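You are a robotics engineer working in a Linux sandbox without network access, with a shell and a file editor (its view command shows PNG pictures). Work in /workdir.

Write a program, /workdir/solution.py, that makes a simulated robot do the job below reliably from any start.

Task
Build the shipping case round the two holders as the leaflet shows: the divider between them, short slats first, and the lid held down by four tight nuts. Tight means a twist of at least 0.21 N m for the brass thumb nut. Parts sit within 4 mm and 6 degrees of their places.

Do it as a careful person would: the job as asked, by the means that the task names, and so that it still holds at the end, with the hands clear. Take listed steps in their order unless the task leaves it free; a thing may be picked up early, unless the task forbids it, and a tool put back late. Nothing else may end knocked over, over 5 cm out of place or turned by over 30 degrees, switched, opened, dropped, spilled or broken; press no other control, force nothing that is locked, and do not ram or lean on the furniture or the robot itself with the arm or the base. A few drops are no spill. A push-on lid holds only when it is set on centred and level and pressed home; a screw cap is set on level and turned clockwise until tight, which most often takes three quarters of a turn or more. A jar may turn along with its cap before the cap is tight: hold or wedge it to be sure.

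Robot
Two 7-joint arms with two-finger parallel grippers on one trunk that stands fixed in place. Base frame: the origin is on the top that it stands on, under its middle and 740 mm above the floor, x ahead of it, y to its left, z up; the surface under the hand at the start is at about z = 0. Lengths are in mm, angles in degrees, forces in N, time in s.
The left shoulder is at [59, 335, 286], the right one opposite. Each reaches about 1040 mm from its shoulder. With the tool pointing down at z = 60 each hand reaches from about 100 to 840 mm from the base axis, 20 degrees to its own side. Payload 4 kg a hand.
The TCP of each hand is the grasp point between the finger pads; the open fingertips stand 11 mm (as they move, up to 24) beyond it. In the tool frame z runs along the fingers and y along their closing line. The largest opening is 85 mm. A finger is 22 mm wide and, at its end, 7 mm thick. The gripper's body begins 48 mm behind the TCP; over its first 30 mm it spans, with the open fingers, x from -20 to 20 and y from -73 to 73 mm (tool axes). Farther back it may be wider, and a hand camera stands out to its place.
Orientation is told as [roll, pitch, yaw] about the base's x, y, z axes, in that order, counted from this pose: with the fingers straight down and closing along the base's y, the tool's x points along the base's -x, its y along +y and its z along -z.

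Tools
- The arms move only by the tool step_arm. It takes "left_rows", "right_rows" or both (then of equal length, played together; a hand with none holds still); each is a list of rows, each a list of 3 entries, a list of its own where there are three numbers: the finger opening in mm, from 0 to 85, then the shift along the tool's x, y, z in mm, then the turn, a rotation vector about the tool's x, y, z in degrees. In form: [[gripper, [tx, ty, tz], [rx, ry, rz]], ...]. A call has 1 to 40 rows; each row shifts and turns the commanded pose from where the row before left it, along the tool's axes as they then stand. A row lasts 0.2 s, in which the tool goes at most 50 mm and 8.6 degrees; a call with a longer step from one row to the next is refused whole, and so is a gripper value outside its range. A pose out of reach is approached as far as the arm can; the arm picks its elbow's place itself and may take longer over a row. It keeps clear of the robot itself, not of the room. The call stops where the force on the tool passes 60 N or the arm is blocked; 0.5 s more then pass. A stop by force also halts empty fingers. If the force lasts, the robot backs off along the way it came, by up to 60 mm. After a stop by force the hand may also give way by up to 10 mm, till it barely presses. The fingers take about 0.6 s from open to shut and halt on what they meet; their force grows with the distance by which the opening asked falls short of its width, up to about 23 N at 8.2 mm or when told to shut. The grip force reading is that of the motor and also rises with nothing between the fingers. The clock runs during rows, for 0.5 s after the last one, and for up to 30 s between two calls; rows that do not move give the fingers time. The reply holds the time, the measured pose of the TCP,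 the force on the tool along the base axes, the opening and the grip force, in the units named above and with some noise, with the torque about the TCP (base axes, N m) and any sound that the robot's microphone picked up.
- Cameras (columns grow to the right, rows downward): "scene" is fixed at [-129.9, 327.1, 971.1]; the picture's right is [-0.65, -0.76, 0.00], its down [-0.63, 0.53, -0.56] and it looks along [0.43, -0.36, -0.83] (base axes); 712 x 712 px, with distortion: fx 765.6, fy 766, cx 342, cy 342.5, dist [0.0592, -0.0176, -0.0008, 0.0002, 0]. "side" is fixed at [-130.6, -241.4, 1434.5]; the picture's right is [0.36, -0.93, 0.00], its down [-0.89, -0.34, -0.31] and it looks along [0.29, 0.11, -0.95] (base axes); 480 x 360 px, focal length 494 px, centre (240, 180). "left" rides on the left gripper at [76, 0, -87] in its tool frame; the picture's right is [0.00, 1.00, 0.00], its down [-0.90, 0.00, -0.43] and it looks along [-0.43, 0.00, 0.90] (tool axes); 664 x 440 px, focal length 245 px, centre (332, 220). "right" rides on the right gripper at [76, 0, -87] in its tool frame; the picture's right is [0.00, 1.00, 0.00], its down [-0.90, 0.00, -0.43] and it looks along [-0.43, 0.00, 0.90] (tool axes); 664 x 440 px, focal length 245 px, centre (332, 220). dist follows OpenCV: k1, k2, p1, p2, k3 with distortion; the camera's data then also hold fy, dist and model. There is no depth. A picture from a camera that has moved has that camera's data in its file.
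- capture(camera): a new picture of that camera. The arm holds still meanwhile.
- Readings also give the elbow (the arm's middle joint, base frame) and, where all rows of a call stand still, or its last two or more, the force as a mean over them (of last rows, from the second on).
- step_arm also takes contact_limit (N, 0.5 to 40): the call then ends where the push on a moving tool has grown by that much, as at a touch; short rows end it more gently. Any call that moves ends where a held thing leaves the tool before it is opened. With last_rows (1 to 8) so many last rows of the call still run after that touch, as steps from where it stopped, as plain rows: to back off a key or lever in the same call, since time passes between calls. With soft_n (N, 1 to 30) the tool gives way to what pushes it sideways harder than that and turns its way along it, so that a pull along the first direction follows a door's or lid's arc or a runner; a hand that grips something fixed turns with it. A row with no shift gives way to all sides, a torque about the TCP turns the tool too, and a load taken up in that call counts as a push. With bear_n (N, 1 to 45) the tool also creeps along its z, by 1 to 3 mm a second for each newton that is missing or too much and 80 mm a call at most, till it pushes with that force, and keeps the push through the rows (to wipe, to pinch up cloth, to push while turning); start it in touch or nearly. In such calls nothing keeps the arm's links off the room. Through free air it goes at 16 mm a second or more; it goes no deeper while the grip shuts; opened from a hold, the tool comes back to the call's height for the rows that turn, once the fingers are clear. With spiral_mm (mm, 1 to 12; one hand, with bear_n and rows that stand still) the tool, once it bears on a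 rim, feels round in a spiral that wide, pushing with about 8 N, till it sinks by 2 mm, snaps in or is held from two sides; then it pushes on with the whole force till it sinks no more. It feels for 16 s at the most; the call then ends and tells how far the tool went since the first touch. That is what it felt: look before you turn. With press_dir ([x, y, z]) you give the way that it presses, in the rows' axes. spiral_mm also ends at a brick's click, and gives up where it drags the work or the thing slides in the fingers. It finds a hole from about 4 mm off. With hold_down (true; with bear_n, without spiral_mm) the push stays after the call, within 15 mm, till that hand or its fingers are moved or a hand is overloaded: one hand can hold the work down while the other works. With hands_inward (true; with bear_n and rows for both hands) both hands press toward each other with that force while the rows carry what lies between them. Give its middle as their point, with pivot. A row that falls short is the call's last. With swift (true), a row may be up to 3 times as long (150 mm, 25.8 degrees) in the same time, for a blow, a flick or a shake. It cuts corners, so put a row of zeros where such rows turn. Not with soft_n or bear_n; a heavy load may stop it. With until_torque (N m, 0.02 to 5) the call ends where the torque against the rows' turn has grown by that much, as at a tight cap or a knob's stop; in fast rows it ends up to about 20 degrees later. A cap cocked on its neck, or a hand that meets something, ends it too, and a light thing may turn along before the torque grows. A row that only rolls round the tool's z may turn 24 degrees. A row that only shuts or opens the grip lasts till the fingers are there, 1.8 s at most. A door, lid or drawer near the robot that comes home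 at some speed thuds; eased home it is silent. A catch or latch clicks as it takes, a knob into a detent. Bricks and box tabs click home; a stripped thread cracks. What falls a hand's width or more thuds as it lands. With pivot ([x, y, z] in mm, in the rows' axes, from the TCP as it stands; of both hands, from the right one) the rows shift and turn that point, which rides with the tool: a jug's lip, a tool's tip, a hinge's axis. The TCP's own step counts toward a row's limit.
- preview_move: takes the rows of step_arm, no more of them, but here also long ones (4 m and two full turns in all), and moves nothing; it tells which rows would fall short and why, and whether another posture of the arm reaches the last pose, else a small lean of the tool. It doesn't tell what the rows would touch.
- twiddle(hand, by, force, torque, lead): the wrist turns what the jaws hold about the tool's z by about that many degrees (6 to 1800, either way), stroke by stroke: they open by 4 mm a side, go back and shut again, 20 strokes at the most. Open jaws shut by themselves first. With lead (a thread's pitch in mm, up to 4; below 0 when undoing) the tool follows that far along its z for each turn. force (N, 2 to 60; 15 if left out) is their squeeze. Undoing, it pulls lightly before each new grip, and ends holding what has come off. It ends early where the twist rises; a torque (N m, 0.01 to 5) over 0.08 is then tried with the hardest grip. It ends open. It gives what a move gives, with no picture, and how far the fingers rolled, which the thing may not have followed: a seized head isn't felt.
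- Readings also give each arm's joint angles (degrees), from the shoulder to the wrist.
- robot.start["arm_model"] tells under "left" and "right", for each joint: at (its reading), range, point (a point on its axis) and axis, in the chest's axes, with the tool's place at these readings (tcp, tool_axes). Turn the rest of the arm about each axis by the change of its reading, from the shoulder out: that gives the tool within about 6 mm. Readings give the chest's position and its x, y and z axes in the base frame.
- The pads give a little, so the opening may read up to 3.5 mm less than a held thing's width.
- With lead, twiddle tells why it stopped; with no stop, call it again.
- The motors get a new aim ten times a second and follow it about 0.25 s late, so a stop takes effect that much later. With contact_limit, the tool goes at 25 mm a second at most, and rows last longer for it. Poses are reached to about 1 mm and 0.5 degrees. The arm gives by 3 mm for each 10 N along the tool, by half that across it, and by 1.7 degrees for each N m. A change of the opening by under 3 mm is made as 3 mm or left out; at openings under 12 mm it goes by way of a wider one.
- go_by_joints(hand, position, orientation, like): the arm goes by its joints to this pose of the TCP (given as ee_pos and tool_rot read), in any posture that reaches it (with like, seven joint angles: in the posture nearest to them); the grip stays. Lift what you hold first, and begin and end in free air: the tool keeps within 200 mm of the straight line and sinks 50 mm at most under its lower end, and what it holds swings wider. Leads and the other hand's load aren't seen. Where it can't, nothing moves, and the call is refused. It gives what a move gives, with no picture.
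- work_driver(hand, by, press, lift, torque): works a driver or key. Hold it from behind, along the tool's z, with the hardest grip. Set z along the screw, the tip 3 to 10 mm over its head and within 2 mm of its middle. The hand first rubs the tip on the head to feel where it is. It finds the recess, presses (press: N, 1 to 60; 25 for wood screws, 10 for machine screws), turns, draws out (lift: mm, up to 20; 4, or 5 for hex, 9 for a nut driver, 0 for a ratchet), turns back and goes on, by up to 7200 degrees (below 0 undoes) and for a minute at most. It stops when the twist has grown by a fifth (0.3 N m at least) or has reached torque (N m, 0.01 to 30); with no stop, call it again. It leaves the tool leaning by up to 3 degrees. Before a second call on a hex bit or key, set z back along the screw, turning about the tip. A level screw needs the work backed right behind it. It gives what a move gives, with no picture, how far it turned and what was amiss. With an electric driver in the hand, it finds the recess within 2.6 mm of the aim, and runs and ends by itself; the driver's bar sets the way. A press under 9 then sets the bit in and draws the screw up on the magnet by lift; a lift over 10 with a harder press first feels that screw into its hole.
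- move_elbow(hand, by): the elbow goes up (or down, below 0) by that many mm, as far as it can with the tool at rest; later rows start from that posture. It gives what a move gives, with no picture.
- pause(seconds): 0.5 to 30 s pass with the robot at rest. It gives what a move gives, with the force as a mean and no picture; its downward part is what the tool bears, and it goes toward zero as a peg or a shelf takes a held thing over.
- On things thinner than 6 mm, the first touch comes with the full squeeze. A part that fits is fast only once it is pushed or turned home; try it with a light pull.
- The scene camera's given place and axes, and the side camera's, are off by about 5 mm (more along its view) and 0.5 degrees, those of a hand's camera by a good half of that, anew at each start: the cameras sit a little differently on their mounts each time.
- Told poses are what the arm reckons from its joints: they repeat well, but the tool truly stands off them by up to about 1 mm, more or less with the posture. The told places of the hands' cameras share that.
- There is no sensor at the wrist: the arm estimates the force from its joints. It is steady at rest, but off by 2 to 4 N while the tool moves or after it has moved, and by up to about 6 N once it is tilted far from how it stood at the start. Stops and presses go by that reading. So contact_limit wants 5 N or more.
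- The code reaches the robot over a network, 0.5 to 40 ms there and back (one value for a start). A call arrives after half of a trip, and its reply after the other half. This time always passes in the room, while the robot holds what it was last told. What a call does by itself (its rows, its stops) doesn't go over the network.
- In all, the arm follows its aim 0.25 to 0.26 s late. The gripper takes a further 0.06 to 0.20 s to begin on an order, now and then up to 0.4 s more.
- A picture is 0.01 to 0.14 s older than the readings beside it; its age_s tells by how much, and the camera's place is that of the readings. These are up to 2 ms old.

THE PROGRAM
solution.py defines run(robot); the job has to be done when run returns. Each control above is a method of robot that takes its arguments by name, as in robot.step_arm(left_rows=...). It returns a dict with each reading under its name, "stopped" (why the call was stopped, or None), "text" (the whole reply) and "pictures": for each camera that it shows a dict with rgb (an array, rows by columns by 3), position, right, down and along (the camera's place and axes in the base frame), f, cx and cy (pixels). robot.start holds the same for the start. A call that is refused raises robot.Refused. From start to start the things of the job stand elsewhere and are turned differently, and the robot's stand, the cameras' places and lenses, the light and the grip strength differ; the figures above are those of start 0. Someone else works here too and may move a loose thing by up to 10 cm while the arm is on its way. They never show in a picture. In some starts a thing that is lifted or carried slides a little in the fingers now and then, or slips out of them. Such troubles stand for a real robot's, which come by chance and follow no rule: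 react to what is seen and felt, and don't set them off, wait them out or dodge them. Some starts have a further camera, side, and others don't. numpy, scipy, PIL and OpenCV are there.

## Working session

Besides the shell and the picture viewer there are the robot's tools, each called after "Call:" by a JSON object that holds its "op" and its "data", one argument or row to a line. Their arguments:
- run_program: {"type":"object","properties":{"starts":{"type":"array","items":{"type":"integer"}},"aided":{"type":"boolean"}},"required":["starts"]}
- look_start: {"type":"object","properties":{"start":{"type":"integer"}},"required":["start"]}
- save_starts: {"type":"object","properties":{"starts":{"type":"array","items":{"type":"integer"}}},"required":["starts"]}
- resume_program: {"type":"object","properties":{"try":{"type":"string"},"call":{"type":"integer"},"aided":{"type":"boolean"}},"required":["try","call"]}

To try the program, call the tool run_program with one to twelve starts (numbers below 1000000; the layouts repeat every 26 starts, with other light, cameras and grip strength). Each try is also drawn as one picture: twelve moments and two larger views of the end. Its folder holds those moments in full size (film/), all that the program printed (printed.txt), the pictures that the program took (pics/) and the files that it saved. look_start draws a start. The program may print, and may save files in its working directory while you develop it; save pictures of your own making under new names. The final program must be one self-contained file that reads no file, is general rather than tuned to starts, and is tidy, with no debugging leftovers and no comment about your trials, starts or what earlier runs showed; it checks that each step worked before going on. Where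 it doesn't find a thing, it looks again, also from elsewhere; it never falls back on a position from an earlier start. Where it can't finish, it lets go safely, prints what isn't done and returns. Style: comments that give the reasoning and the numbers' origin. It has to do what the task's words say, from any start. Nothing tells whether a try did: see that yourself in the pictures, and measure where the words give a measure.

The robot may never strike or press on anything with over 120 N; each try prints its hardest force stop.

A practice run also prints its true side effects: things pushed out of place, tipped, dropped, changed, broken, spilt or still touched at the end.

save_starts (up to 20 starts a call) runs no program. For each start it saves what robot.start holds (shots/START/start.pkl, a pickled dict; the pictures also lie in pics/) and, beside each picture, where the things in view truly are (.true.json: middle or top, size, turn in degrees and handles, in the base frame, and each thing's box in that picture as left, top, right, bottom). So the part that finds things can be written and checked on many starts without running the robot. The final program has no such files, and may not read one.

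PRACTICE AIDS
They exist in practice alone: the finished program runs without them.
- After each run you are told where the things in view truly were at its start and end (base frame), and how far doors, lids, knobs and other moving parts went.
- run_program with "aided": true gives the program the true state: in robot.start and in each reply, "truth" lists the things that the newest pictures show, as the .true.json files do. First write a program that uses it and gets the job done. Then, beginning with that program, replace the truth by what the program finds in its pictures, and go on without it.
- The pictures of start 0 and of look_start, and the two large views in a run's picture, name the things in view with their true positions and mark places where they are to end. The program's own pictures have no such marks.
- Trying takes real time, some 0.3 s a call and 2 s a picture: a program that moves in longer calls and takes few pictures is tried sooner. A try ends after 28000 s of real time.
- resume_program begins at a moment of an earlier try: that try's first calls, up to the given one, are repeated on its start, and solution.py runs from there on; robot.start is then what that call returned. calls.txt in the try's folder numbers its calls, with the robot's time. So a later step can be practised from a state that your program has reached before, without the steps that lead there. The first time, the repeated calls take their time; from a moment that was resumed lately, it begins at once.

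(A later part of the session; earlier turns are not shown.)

View /workdir/runs/046_start138/film.png

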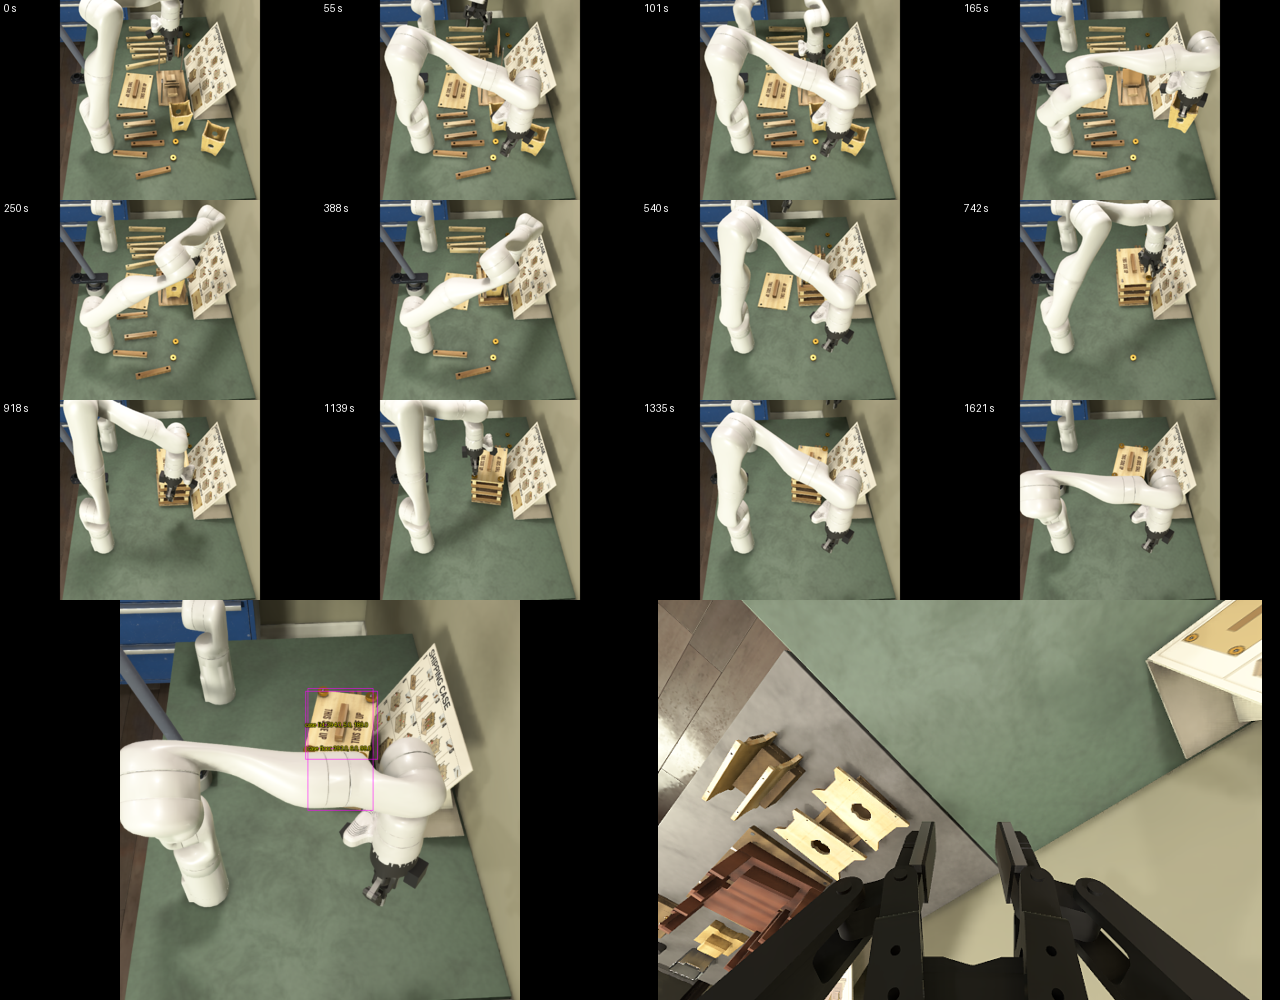

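View /workdir/runs/046_start142/film.png

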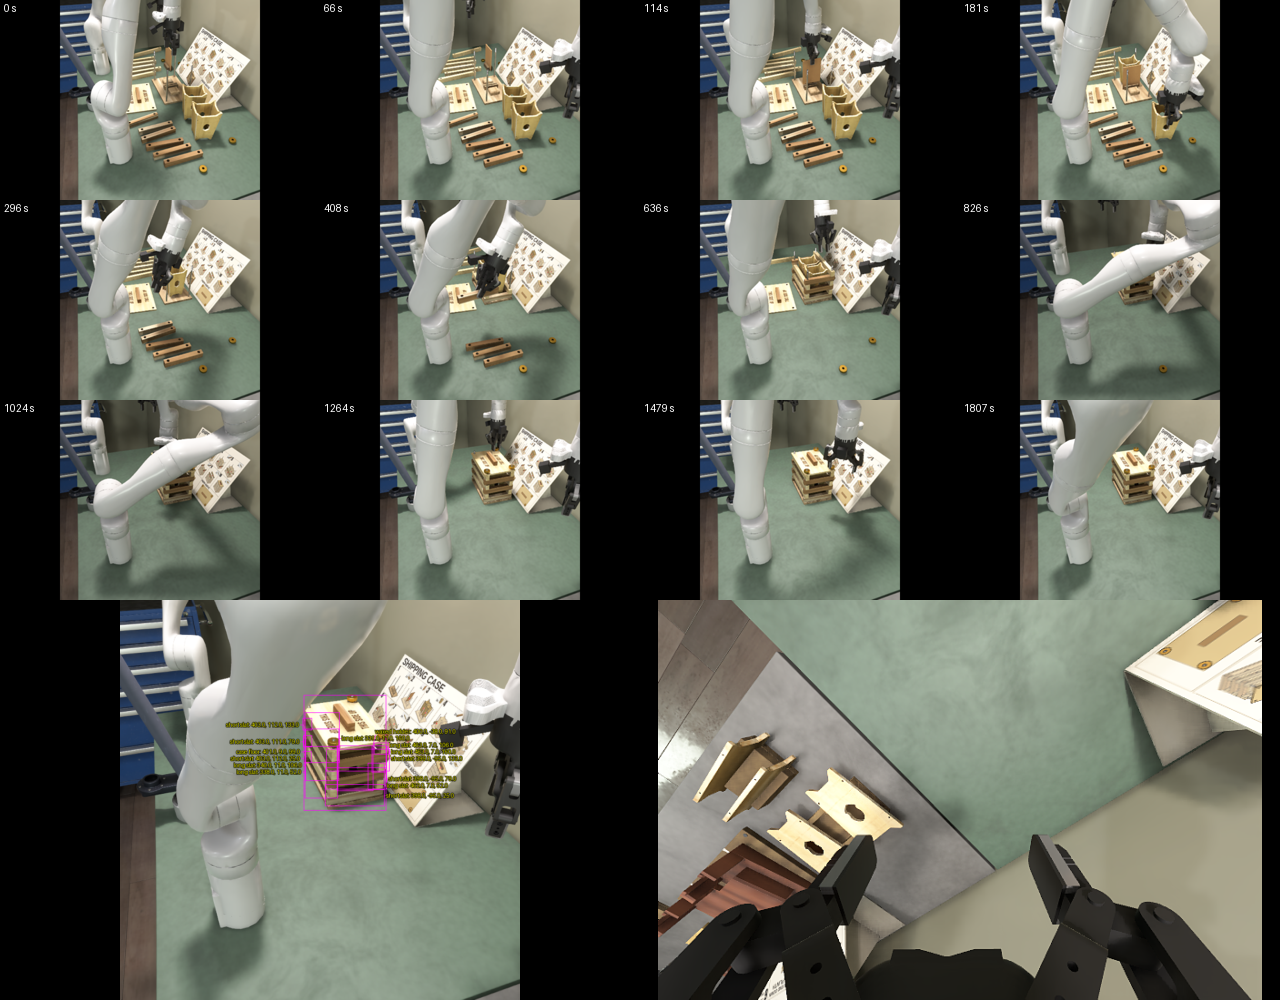

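```bash
cd /workdir; cp solution.py dev_bak45/solution_run46.py; ls runs/046_start142/pics | wc -l; ls runs/046_start142/pics | tail -4; ls runs/046_start138/film; df -h . | tail -1
```

```text
626
994_left.json
994_left.png
997_left.json
997_left.png
00_0s.png
01_55s.png
02_101s.png
03_165s.png
04_250s.png
05_388s.png
06_540s.png
07_742s.png
08_918s.png
09_1139s.png
10_1335s.png
11_1621s.png
/dev/vda        252G  3.7G   78G   5% /
```

```bash
cd /workdir && cat runs/046_start142/printed.txt && echo ------- && cat runs/046_start138/printed.txt && ls runs/046_start142/pics | sort -n | tail -40
```

```text
Looking again: the short slat isn't where it was.
A nut stands fast at 0.53 N m, -0.8 mm from its seat.
A nut stands fast at 0.55 N m, -0.8 mm from its seat.
A nut stands fast at 0.68 N m, 0.1 mm from its seat.
Looking again: the nut slipped out of the fingers.
Looking again: no nut can be had.
Looking again: the nut isn't where it was.
Looking again: no nut can be had.
Looking again: no nut can be had.
Looking again: no nut can be had.
Looking again: no nut can be had.
Not done: nut, tightening of a nut, tightening of a nut, tightening of a nut.
-------
A nut stands fast at 0.36 N m, -1.3 mm from its seat.
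Looking again: the fingers didn't close on the nut.
A nut stands fast at 0.35 N m, -0.7 mm from its seat.
A nut stands fast at 0.35 N m, 0.4 mm from its seat.
A nut stands fast at 0.32 N m, 0.4 mm from its seat.
A nut stands fast at 0.43 N m, -1.1 mm from its seat.
A nut stands fast at 0.35 N m, -0.8 mm from its seat.
A nut stands fast at 0.41 N m, -0.1 mm from its seat.
The case is built and its four nuts are tight.
1234_left.json
1234_left.png
1237_left.json
1237_left.png
1240_left.json
1240_left.png
1243_left.json
1243_left.png
1246_left.json
1246_left.png
1250_left.json
1250_left.png
1253_left.json
1253_left.png
1256_left.json
1256_left.png
1259_left.json
1259_left.png
1262_left.json
1262_left.png
1265_left.json
1265_left.png
1268_left.json
1268_left.png
1271_left.json
1271_left.png
1274_left.json
1274_left.png
1278_right.json
1278_right.png
1281_right.json
1281_right.png
1284_right.json
1284_right.png
1287_right.json
1287_right.png
1290_right.json
1290_right.png
1293_right.json
1293_right.png
```

```bash
cd /workdir && wc -l dev/p*.py && cat dev/p4_job.py | sed -n 1,420p
```

```text
   386 dev/p1_geometry.py
   418 dev/p2_vision.py
   227 dev/p3_arm.py
   841 dev/p4_job.py
  1872 total
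# ---------------------------------------------------------------- planning

def pinch(bottom, top, width, tilt):
    """The tool on an upright bar: as deep as 3 mm over its bottom, so that the bar doesn't swing
    in the pads (which are 22 mm wide), and leaning by tilt with the pads centred on the bar."""
    tip = bottom + 3 + 11 * np.sin(np.radians(tilt))
    return pose(-(top - tip) / 2 * np.tan(np.radians(tilt)), 0, tip, pitch=tilt) @ DOWN @ pose(z=-tip_reach(width))


def grasps(shape, awkward):
    """Tool poses in the part's frame, each with a cost. A lean of about 20 degrees lifts the camera
    over the part, and lets the arm fold far enough to reach the table beside its own shoulder.
    The awkward ones are for a part that can't be had by the others."""
    turns, offsets = [pose(), pose(yaw=180)], (-30, 30) if awkward else (0,)
    if shape is HOLDER:                 # by a wide board, which leans outward
        wall = pose(0, 35.6, 140, roll=-HOLDER_TAPER)
        return [(turn @ wall @ flip @ pose(pitch=tilt) @ DOWN, abs(tilt) / 30)
                for turn in turns for flip in turns for tilt in ((-15, 27) if awkward else (0, 15))]
    if shape is DIVIDER:
        return [(turn @ pose(z=DIVIDER_HEIGHT - 2, pitch=tilt) @ DOWN, 0)
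                for turn in turns for tilt in ((-18, 18) if awkward else (0,))]
    if shape is NUT:
        return [(pose(yaw=yaw) @ pinch(-0.5, NUT_HEIGHT, shape.width, tilt), tilt / 15)
                for yaw in range(0, 360, 20) for tilt in ((15, 28) if awkward else (0,))]
    bottom, top = (LID_THICKNESS, HANDLE_TOP) if shape is LID else (0, SLAT_HEIGHT)
    return [(turn @ pose(x=offset) @ pinch(bottom, top, shape.width, tilt), abs(tilt - 20) / 25)
            for turn in turns for offset in offsets for tilt in (0, 10, 20, 27, 34)]


def odd_grasps(part):
    """Every way to close the fingers on a part, however it lies: the tool's pose in the part's
    frame, the width gripped, and a cost for leaning, for gripping off the middle and for a shallow grip."""
    middle = part.shape.edges[:, :3].mean(axis=0)
    for hold, width in part.shape.holds:
        for pitch, yaw, depth in itertools.product(range(0, 360, 15), (0, 180), (-1, 2.5, 6, 10)):
            grasp = hold @ pose(pitch=pitch) @ pose(z=depth - tip_reach(width), yaw=yaw)
            lean = 1 + (part.pose @ grasp)[2, 2]
            yield grasp, width, 4 * lean + np.linalg.norm(hold[:3, 3] - middle) / 50 + (10 - depth) / 8


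def tipping_grasps(shape):
    """The ways to grip a fallen nut so that it can be set down a quarter turn nearer to upright: the tool's pose,
    the width gripped, a cost, and the nut as it is to rest then, both posed in its present frame. The tool leans
    one way to take it and the other way to set it down; both times a corner of the pads is 2 mm over the table."""
    k = NUT_SHAPES.index(shape)
    for yaw in range(0, 1 if shape.period else 360, 20):
        tipped = Part(NUT_SHAPES[k - 1], pose(yaw=yaw) @ NUT_LIES[k] @ inverse(NUT_LIES[k - 1]))
        for lean, flip in ((60, 0), (50, 0), (40, 180), (30, 180)):
            after, before = 2 + 11 * np.cos(np.radians(lean)), 2 + 11 * np.sin(np.radians(lean))
            tip = pose(yaw=yaw) @ pose(after - carry(NUT_LIES[k - 1], 10 * Z)[2], 0, before, pitch=lean)
            yield tip @ pose(z=tip_reach(NUT.width), yaw=flip) @ DOWN, NUT.width, (60 - lean) / 20, tipped


def prying_grasps():
    """The ways to grip the divider where it lies with an edge off the table: the tool's pose, the width gripped,
    a cost, and the grasp that comes of it. One finger goes under that edge and both close on it askew; as it is
    lifted it turns flat to the pads. Pads with a friction of 0.6 would squeeze it out from 62 degrees on."""
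    rims = [pose(x, 0, DIVIDER_HEIGHT, pitch=180) for x in (-36, 0, 36)]
    rims += [pose(50 * side, 0, z, pitch=-90 * side) for side in (-1, 1) for z in (70, 90, 110, 128)]
    for end, rim, under, askew, depth, yaw in itertools.product((pose(), DIVIDER.flip), rims, (-1, 1),
                                                                (20, 32, 44, 55), (7, 12), (0, 180)):
        width = (DIVIDER.width + depth * np.sin(np.radians(askew))) / np.cos(np.radians(askew))
        corner = end @ rim @ pose(y=under * DIVIDER.width / 2, roll=-under * askew)
        yield (corner @ pose(0, -under * width / 2, depth - tip_reach(width), yaw=yaw), width,
               (askew / 45) ** 4 + (12 - depth) / 5, rim @ pose(z=depth - tip_reach(DIVIDER.width), yaw=yaw))


def upward(tool):
    """The steepest way up in the plane of the pads: along it the fingers slide clear of a part."""
    return unit(Z - tool[2, 1] * tool[:3, 1])


# meeting: where the hand holds the part out and the grasp by which the other one takes it, if it changes hands;
# tipped: how it is set down again, if it is a fallen nut; settled: the grasp that it turns into, if it is pried up;
# shove: the shift by which it is only pushed, if it has no room for the fingers
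Plan = collections.namedtuple("Plan", "cost arm part grasp width opening meeting tipped settled shove",
                              defaults=[None] * 4)


class Step:
    """One part to put in. seat is its pose in the case's frame; its underside meets what guides
    it at the height entry, and it is let go at the height release."""

    def __init__(self, shape, seat, entry, release=None):
        self.shape, self.seat, self.entry = shape, seat, entry
        self.release = seat[2, 3] if release is None else release


class Tightening:
    """A nut on its rod that is to be run down to its seat and tightened."""
    shape = None

    def __init__(self, seat):
        self.seat, self.down = seat, False


def leaflet_steps():
    steps = [Step(DIVIDER, pose(z=FLOOR_TOP), RAIL_TOP)]
    steps += [Step(HOLDER, pose(0, side * HOLDER_Y, FLOOR_TOP), BLOCK_TOP) for side in (1, -1)]
    # No finger fits beside the holders, so a slat is let go just over their rims, once the rods
    # are right through it; they guide it the rest of the way.
    free = HOLDER_HEIGHT + FLOOR_TOP - 1
    for layer in range(3):
        z = FLOOR_TOP + 2 * layer * SLAT_HEIGHT
        steps += [Step(SHORT, pose(0, side * ROD_Y, z), ROD_TOP, free) for side in (1, -1)]
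        steps += [Step(LONG, pose(side * ROD_X, 0, z + SLAT_HEIGHT, yaw=90), ROD_TOP, free) for side in (1, -1)]
    steps.append(Step(LID, pose(z=LID_SEAT, yaw=90), ROD_TOP))
    for x, y in RODS:
        steps += [Step(NUT, pose(x, y, THREAD_TOP), ROD_TOP), Tightening(pose(x, y, NUT_SEAT))]
    return steps


# x, y, z, pitch and yaw for the left hand, mirrored for the right one. The camera looks on its half
# of the table from all round, which is what shows how it is mounted.
SURVEY = [(400, 470, 270, 25, 10), (500, 400, 320, 15, 70), (420, 430, 290, 0, 150),
          (410, 250, 260, 10, 130), (330, 170, 270, 20, 60), (480, 130, 330, 20, 0)]
# How far a fit may move a part between the flat pads, if it is held fast and if it has slid
STEADY, SLID = (1.0, 0.7, 0.7, 0.3, 0.3, 0.4), (4, 1.0, 3, 0.3, 4, 0.5)
NEARLY = (1, 1, 0.3, 0.1, 0.1, 0.5)     # how far a fit may move the case once it is nearly right
SEATED = (1.5, 1.5, 1, 0.5, 0.5, 1)     # the play that a part has in the case
ASTRAY = (3, 3, 3, 2, 2, 2)             # how far a fit may move a part that may lie any way
HOVER, STAND_OFF = 42, 130              # a hand pauses this far from a part, and from the other hand's
TIGHT, TWIST_NOISE = 0.21, 0.07         # N m: what the task asks of a nut, and the scatter of a reading
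STROKE = 330                            # the last joint's range is 350 degrees
BOARDS = [HOLDER, DIVIDER, LID, SHORT, LONG]        # the tall ones are looked for first, since they hide the others


# ---------------------------------------------------------------- the job

class Job:
    def __init__(self, robot):
        self.arms = [Arm(robot, "right"), Arm(robot, "left")]
        self.mishaps = (Trouble, robot.Refused)
        self.steps = leaflet_steps()    # those still to do
        self.case = None
        self.built = []                 # parts in the case, posed in its frame
        self.tight = []                 # tightenings that no later one has put in doubt
        self.loose = []                 # parts on the table
        self.fixed = joined()           # all else that takes up room
        self.stale = list(self.arms)    # the arms whose half of the table wants a new look
        self.busy = self.arms[0]
        self.taken_from = None          # where the part in the fingers lay, unless it has changed hands
        self.awaited = None             # the step whose part has been over its place, but not yet seen in it
        self.tried = []                 # the grasps that were tried for this step
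        self.setbacks = 0               # of this step
        # The arms' columns, the camera mast and the wall behind the table
        for x, y, _ in [arm.shoulder for arm in self.arms] + [(0, 0, 0)]:
            self.keep_clear_of(box((x - 50, x + 50), (y - 50, y + 50), (0, 340)))
        self.keep_clear_of(box((670, 900), (-1000, 1000), (0, 1000)))

    # ---- what is where

    def keep_clear_of(self, solid):
        self.fixed = joined(self.fixed, solid)
        for arm in self.arms:
            arm.keep_out = self.fixed

    def in_case(self):
        return moved(solids_of(self.built), self.case.pose)

    def obstacles(self, but=None):
        parts = [part for part in self.loose + [self.case] if part is not but]
        return joined(solids_of(parts), self.in_case(), self.fixed)

    def lying(self, shape):
        return [part for part in self.loose if part.shape.name == shape.name]

    def missing(self, shape):
        return sum(step.shape is shape for step in self.steps) - len(self.lying(shape))

    def lid_is_on(self):
        return any(part.shape is LID for part in self.built)

    def other(self, arm):
        return self.arms[arm is self.arms[0]]

    def make_way_for(self, arm):
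        self.busy = arm
        self.other(arm).park()

    def survey(self, arm):
        """Looks over the arm's half of the table and notes afresh what lies there. After each
        setback it looks from other places."""
        self.make_way_for(arm)
        arm.grip, views = 85.0, []
        aside = carry(pose(yaw=137 * self.setbacks), min(12 * self.setbacks, 36) * X)
        tools = [pose(x, y * arm.side, z, 0, pitch, yaw * arm.side) @ DOWN for x, y, z, pitch, yaw in SURVEY]
        if arm.slipped_at is not None:  # and from all round the place where something fell
            spot = pose(np.clip(arm.slipped_at[0], 340, 440), np.clip(arm.slipped_at[1], -520, 520), 310)
            middle = arm.middle_yaw(spot @ DOWN)
            tools += [spot @ pose(yaw=middle - turn * arm.side) @ pose(x=-90) @ DOWN for turn in range(150, -151, -60)]
        for tool in (shifted(tool, aside) for tool in tools):
            if arm.strain(tool) < 1:
                arm.travel(tool)
                views.append(arm.look())
        if not arm.calibrated:
            arm.mount, sightings = calibrate(views)
            if sightings < 25:
                raise Trouble(f"the {arm.name} camera saw too few holes to be calibrated")
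            arm.calibrated = True
            for view in views:
                view.camera = view.told @ twist(arm.mount)
        self.find_case(views)
        self.find_parts(arm, views)
        if self.other(arm).calibrated:  # both halves have been seen
            self.find_strays(views)
        if self.awaited:
            self.find_in_case(self.awaited, views)
        if all(self.missing(shape) <= 0 for shape in ([NUT] if self.lid_is_on() else BOARDS)):
            arm.slipped_at = None

    def outline(self):
        """The parts in it hide more and more of the case, so it is looked for by all that shows from above."""
        rows = np.vstack([placed(part.shape.edges, part.pose) for part in [Part(CASE, pose())] + self.built])
        return Shape("case", [rows[~hidden(rows[:, :3], 2000 * Z, solids_of(self.built))]])

    def find_case(self, views):
        whole, fits = self.outline(), []
        guesses = [part.pose for part in candidates(whole, views, (230, 580, -300, 300), 6)]
        for guess in guesses + ([self.case.resting()] if self.case else []):
            guess = guess @ pose(yaw=180 * (guess[0, 0] < 0))       # it looks the same both ways round
            fits.append(fit(whole, guess, views, solids=moved(solids_of(self.built), guess)))
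        best = max(fits, key=lambda part: part.support, default=None)
        if best is None or best.support < CASE.least:
            raise Trouble("the case wasn't found")
        best.shape = CASE
        if self.case is None:           # the leaflet stands behind it, a little to a side, and leans back
            fits = [fit(LEAFLET, pose(*best.pose[:2, 3] + (94, aside), pitch=30), views, (6, 6, 0.1, 0.1, 0.5, 1),
                        best.solids(), FAR) for aside in range(-80, 81, 8)]
            self.keep_clear_of(max(fits, key=lambda part: part.support).solids())
        self.case = best

    def find_parts(self, arm, views):
        middle = self.case.pose[1, 3]
        region = (110, 660, *sorted((middle - 110 * arm.side, 690 * arm.side)))
        self.loose = [part for part in self.loose if (part.pose[1, 3] - middle) * arm.side < 0]
        for shape in BOARDS + [NUT]:
            count = sum(step.shape is shape for step in self.steps)
            if count == 0:
                continue
            others = [part for part in self.loose if part not in self.lying(shape)]
            solids = joined(solids_of(others), self.in_case(), self.case.solids(), self.fixed)
            guesses = candidates(shape, views, region, 2 * count + 5)
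            if self.lid_is_on():        # from now on a nut may have fallen
                guesses += nut_candidates(views, region, solids)
            for part in detect(guesses, views, count, solids):
                self.loose = [old for old in self.loose if old in others or apart(old.pose, part.pose) > 12] + [part]

    def find_strays(self, views):
        """A part that is missing has fallen over, or onto something. There its edges may show poorly,
        so less is asked of them once the work has got stuck."""
        shapes = [shape for shape in BOARDS if self.missing(shape) > 0]
        strays = stray_edges(views, self.loose, self.obstacles()) if shapes else []
        leniency = 0.04 * np.clip(self.setbacks - 2, 0, 3)
        for shape in shapes:
            self.loose += detect_astray(shape, views, strays, self.missing(shape), self.obstacles(), leniency)
        x, y, _ = self.case.pose[:3, 3]
        for level, dx, dy in ((NUT_SEAT, 70, 108), (LID_SEAT + HANDLE_TOP, 14, 54)):      # the lid and its handle
            if self.lid_is_on() and self.missing(NUT) > 0:
                guesses = nut_candidates(views, (x - dx, x + dx, y - dy, y + dy), self.obstacles(), level)
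                self.loose += detect(guesses, views, self.missing(NUT), self.obstacles())

    def find_in_case(self, step, views):
        """A part that was lost over its place counts as put in if it shows there more plainly than anywhere else."""
        seat, others = self.case.pose @ step.seat, sum(later.shape is step.shape for later in self.steps) - 1
        rivals = [part for part in self.lying(step.shape) if apart(part.pose, seat) > 8]
        rivals.sort(key=lambda part: -part.support)
        if self.in_place(step, views, [part.support for part in rivals[others:]]):
            self.loose = [part for part in self.loose if part not in self.lying(step.shape)] + rivals[:others]
            self.finish(step)

    @staticmethod
    def locate_part(part, views, solids):
        """Brings the pose of a loose part up to date."""
        new = fit(part.shape, part.resting(), views, ASTRAY if part.astray else LYING, solids, FAR)
        if new.support < part.shape.least - (0.2 if part.astray else 0.1) or woodenness(new, views, solids) < 0.6:
            raise Trouble(f"the {part.shape.name} isn't where it was")
        part.pose = new.pose

    def locate_case(self, views):
        """Brings the case's pose up to date. The newest picture has to bear that out by itself, if
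        it shows enough, or else the case was moved after the others were taken. Once the lid is on,
        only the rods' tips are left of its own edges: enough to take up the lid's play, but no more."""
        solids, shape = self.in_case(), self.outline() if self.lid_is_on() else CASE
        new = fit(shape, self.case.resting(), views, solids=solids, reaches=FAR)
        support = new.support
        if len(views) > 1 and len(usable_edges(views[-1], shape.edges, new.pose, solids)) > 40:
            support = fit(shape, new.pose, views[-1:], NEARLY, solids, (2.5, 1.5, 1.5)).support
        if min(support, new.support) < CASE.least:
            raise Trouble("the case isn't where it was")
        if shape is not CASE:
            guesses = [new.pose @ pose(*(HOLE_RADIUS - ROD_RADIUS) * way) for way in (0 * X, X, -X, Y, -Y)]
            new = max((fit(CASE, guess, views, NEARLY, solids) for guess in guesses), key=lambda part: part.support)
        self.case = new

    @staticmethod
    def locate_load(arm):
        """Takes a picture and finds how the part now lies in the fingers. One picture tells little of
        its depth and swing between the pads, so it counts as unmoved unless another pose fits better,
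        and the more so the farther off that is."""
        view = arm.look()
        shape, held, inside = arm.load.shape, arm.load.pose, [view.in_hand()]
        best = fit(shape, held, inside, STEADY)
        down = unit(-arm.tool[2, :3] * (1, 0, 1))       # the way its weight draws it between the pads
        guesses = [pose(*slide * down + 12 * Z, pitch=swing) @ pose(z=-12) @ held
                   for slide in (0, 6, 12) for swing in ((0, -8, 8, -16, 16) if best.support < 0.6 else (0,))]

        def merit(part):
            change = np.linalg.norm(untwist(inverse(held) @ part.pose).reshape(2, 3), axis=1)
            return part.support - change @ (0.005, 0.025)

        other = max((fit(shape, guess, inside, SLID, reaches=(10, *FAR)) for guess in guesses), key=merit)
        if merit(other) > merit(best) + 0.08:
            best = other
        if best.support < 0.35:
            raise Trouble(f"the {shape.name} can't be made out in the fingers")
        arm.load, view.load = best, best.solids()
        return view

    # ---- taking a part from the table

    def tool_at(self, seat, held, height):
        """The tool's pose that has the held part over its seat, with its underside at that height."""
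        return self.case.pose @ shifted(seat, (height - seat[2, 3]) * Z) @ inverse(held)

    def seats(self, arm, step, held):
        """The part fits either way round (a nut any way): for each way that the arm can manage in
        this grip, its cost, the tool's yaw and the seat."""
        options = []
        solids = joined(self.case.solids(), self.in_case(), self.fixed)
        for yaw in range(0, 360, step.shape.period or 20):
            seat = step.seat @ pose(yaw=yaw)
            low, high = (self.tool_at(seat, held, z) for z in (step.release, TRAVEL_Z + 10))
            strain = max(arm.strain(low), arm.strain(high))
            if strain < 1 and clearance(carry(low, hand_points(round(step.shape.width) + 8)), solids) > 0.5:
                options.append((3 * strain ** 12, arm.yaw(high), seat))
        return options

    @staticmethod
    def easiest(seats, yaw):
        """Cost and pose of the best of the seats for a tool that comes from this yaw."""
        return min(((cost + abs(there - yaw) / 400, seat) for cost, there, seat in seats),
                   key=lambda option: option[0], default=(np.inf, None))

    def approaches(self, arm, part, grasp, width):
        """The finger openings that have room on the way to this grasp, each after its cost. The tool
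        leans by 63 degrees at most, which keeps the wrist and the forearm above the table's things."""
        frame = part.resting()
        tool = frame @ grasp
        if tool[2, 2] > -0.45 or carry(tool, hand_points(round(width)))[:, 2].min() < 1.5:
            return
        strain = max(arm.strain(tool), arm.strain(shifted(tool, TRAVEL_Z * Z)))
        if strain > 1:
            return
        repeats = sum(3 * (not differ(tool, earlier)) + (apart(tool, earlier) < 20) / 2 for earlier in self.tried)
        way, solids = [shifted(tool, back * upward(tool)) for back in (0, HOVER / 2, HOVER)], self.obstacles(but=part)
        own = np.vstack([carry(inverse(there) @ frame, part.shape.edges[:, :3]) for there in way])
        for opening in {min(round(width) + spare, 85) for spare in (20, 13, 8, 6)}:
            points = np.vstack([carry(there, hand_points(opening)) for there in way])
            room = min(clearance(points, solids), (opening - width) / 2)
            # The fingers' tapered backs may nudge a neighbour by 2 mm.
            if room > -2 and points[:, 2].min() > 1.5 and clearance(own, hand_solids(opening)) > 1:
                yield 3 * strain ** 12 + repeats + 7 / (room + 2.5), opening

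    def in_reach(self, arm, parts):
        """The parts on the arm's side of the case, or on it."""
        return [part for part in parts if arm.calibrated and (part.pose[1, 3] - self.case.pose[1, 3]) * arm.side > -110]

    def direct_plans(self, step, parts, awkward):
        """The ways for one hand to take one of the parts and set it in."""
        width = step.shape.width
        for arm in self.arms:
            near = self.in_reach(arm, parts)
            for grasp, cost in grasps(step.shape, awkward) if near else []:
                seats = self.seats(arm, step, inverse(grasp))
                for part in near if seats else []:
                    effort = cost + self.easiest(seats, arm.yaw(part.pose @ grasp))[0]
                    effort += 2 * (step.shape is NUT and step.seat[1, 3] * arm.side < 0)    # each hand its own rods
                    for more, opening in self.approaches(arm, part, grasp, width):
                        yield Plan(effort + more, arm, part, grasp, width, opening)

    def tipping_plans(self, nuts):
        """The ways to take one of the nuts that don't lie upright. If it can't be tipped where it is,
        it is first moved as it lies."""
        for arm in self.arms:
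            for nut in self.in_reach(arm, nuts):
                moves = [(grasp, width, 6 + cost, Part(nut.shape, pose())) for grasp, width, cost in odd_grasps(nut)]
                for grasp, width, cost, tipped in [*tipping_grasps(nut.shape), *moves]:
                    for more, opening in self.approaches(arm, nut, grasp, width):
                        yield Plan(3 + cost + more, arm, nut, grasp, width, opening, tipped=tipped)

    def takes(self, arm, step):
        """The grasps in which the arm can set the step's part in, each with a cost."""
        return [(take, cost + awkward) for awkward in (False, True) for take, cost in grasps(step.shape, awkward)
                if self.seats(arm, step, inverse(take))]

    def meetings(self, plan, takes):
        """The plan with each of the ways to pass its part on to the other hand, which may use one of the takes. The
        hands meet over the middle of the table, pointing down and toward each other, each wrist on its own side."""
        giver, taker, width = plan.arm, self.other(plan.arm), round(plan.part.shape.width)
        grasp = plan.grasp if plan.settled is None else plan.settled
        for take, cost in takes:
            room = min(clearance(carry(inverse(grasp) @ take @ pose(z=-back), hand_points(width + 20)),
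                                 hand_solids(plan.opening)) for back in (0, HOVER / 2))
            wrists, ahead = carry(grasp, -WRIST * Z) - carry(take, -WRIST * Z), grasp[:3, 2] + take[:3, 2]
            if room < 10 or np.linalg.norm(wrists) < 220 or np.linalg.norm(ahead) < 0.05:
                continue
            turn = Rotation.align_vectors([giver.side * Y, -Z], [wrists, ahead], [np.inf, 1])[0]
            facing = twist(np.r_[0, 0, 0, turn.as_rotvec(degrees=True)]) @ pose(*-take[:3, 3])
            for x, z, yaw in itertools.product((340, 420), (340, 420), (-30, 0, 30)):
                frame = pose(x, 0, z, yaw=yaw) @ facing
                strain = max(arm.strain(frame @ tool @ pose(z=-back)) for back in (0, STAND_OFF)
                             for arm, tool in ((giver, grasp), (taker, take)))
                if strain < 0.95:
                    yield plan._replace(cost=plan.cost + cost + 3 * strain ** 6 + 20 / room + abs(yaw) / 100,
                                        meeting=(frame @ grasp, take))

    def two_handed_plans(self, step, parts):
        """The best few ways for one hand to take a part as it can and pass it to the other."""
        for arm in self.arms:
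```

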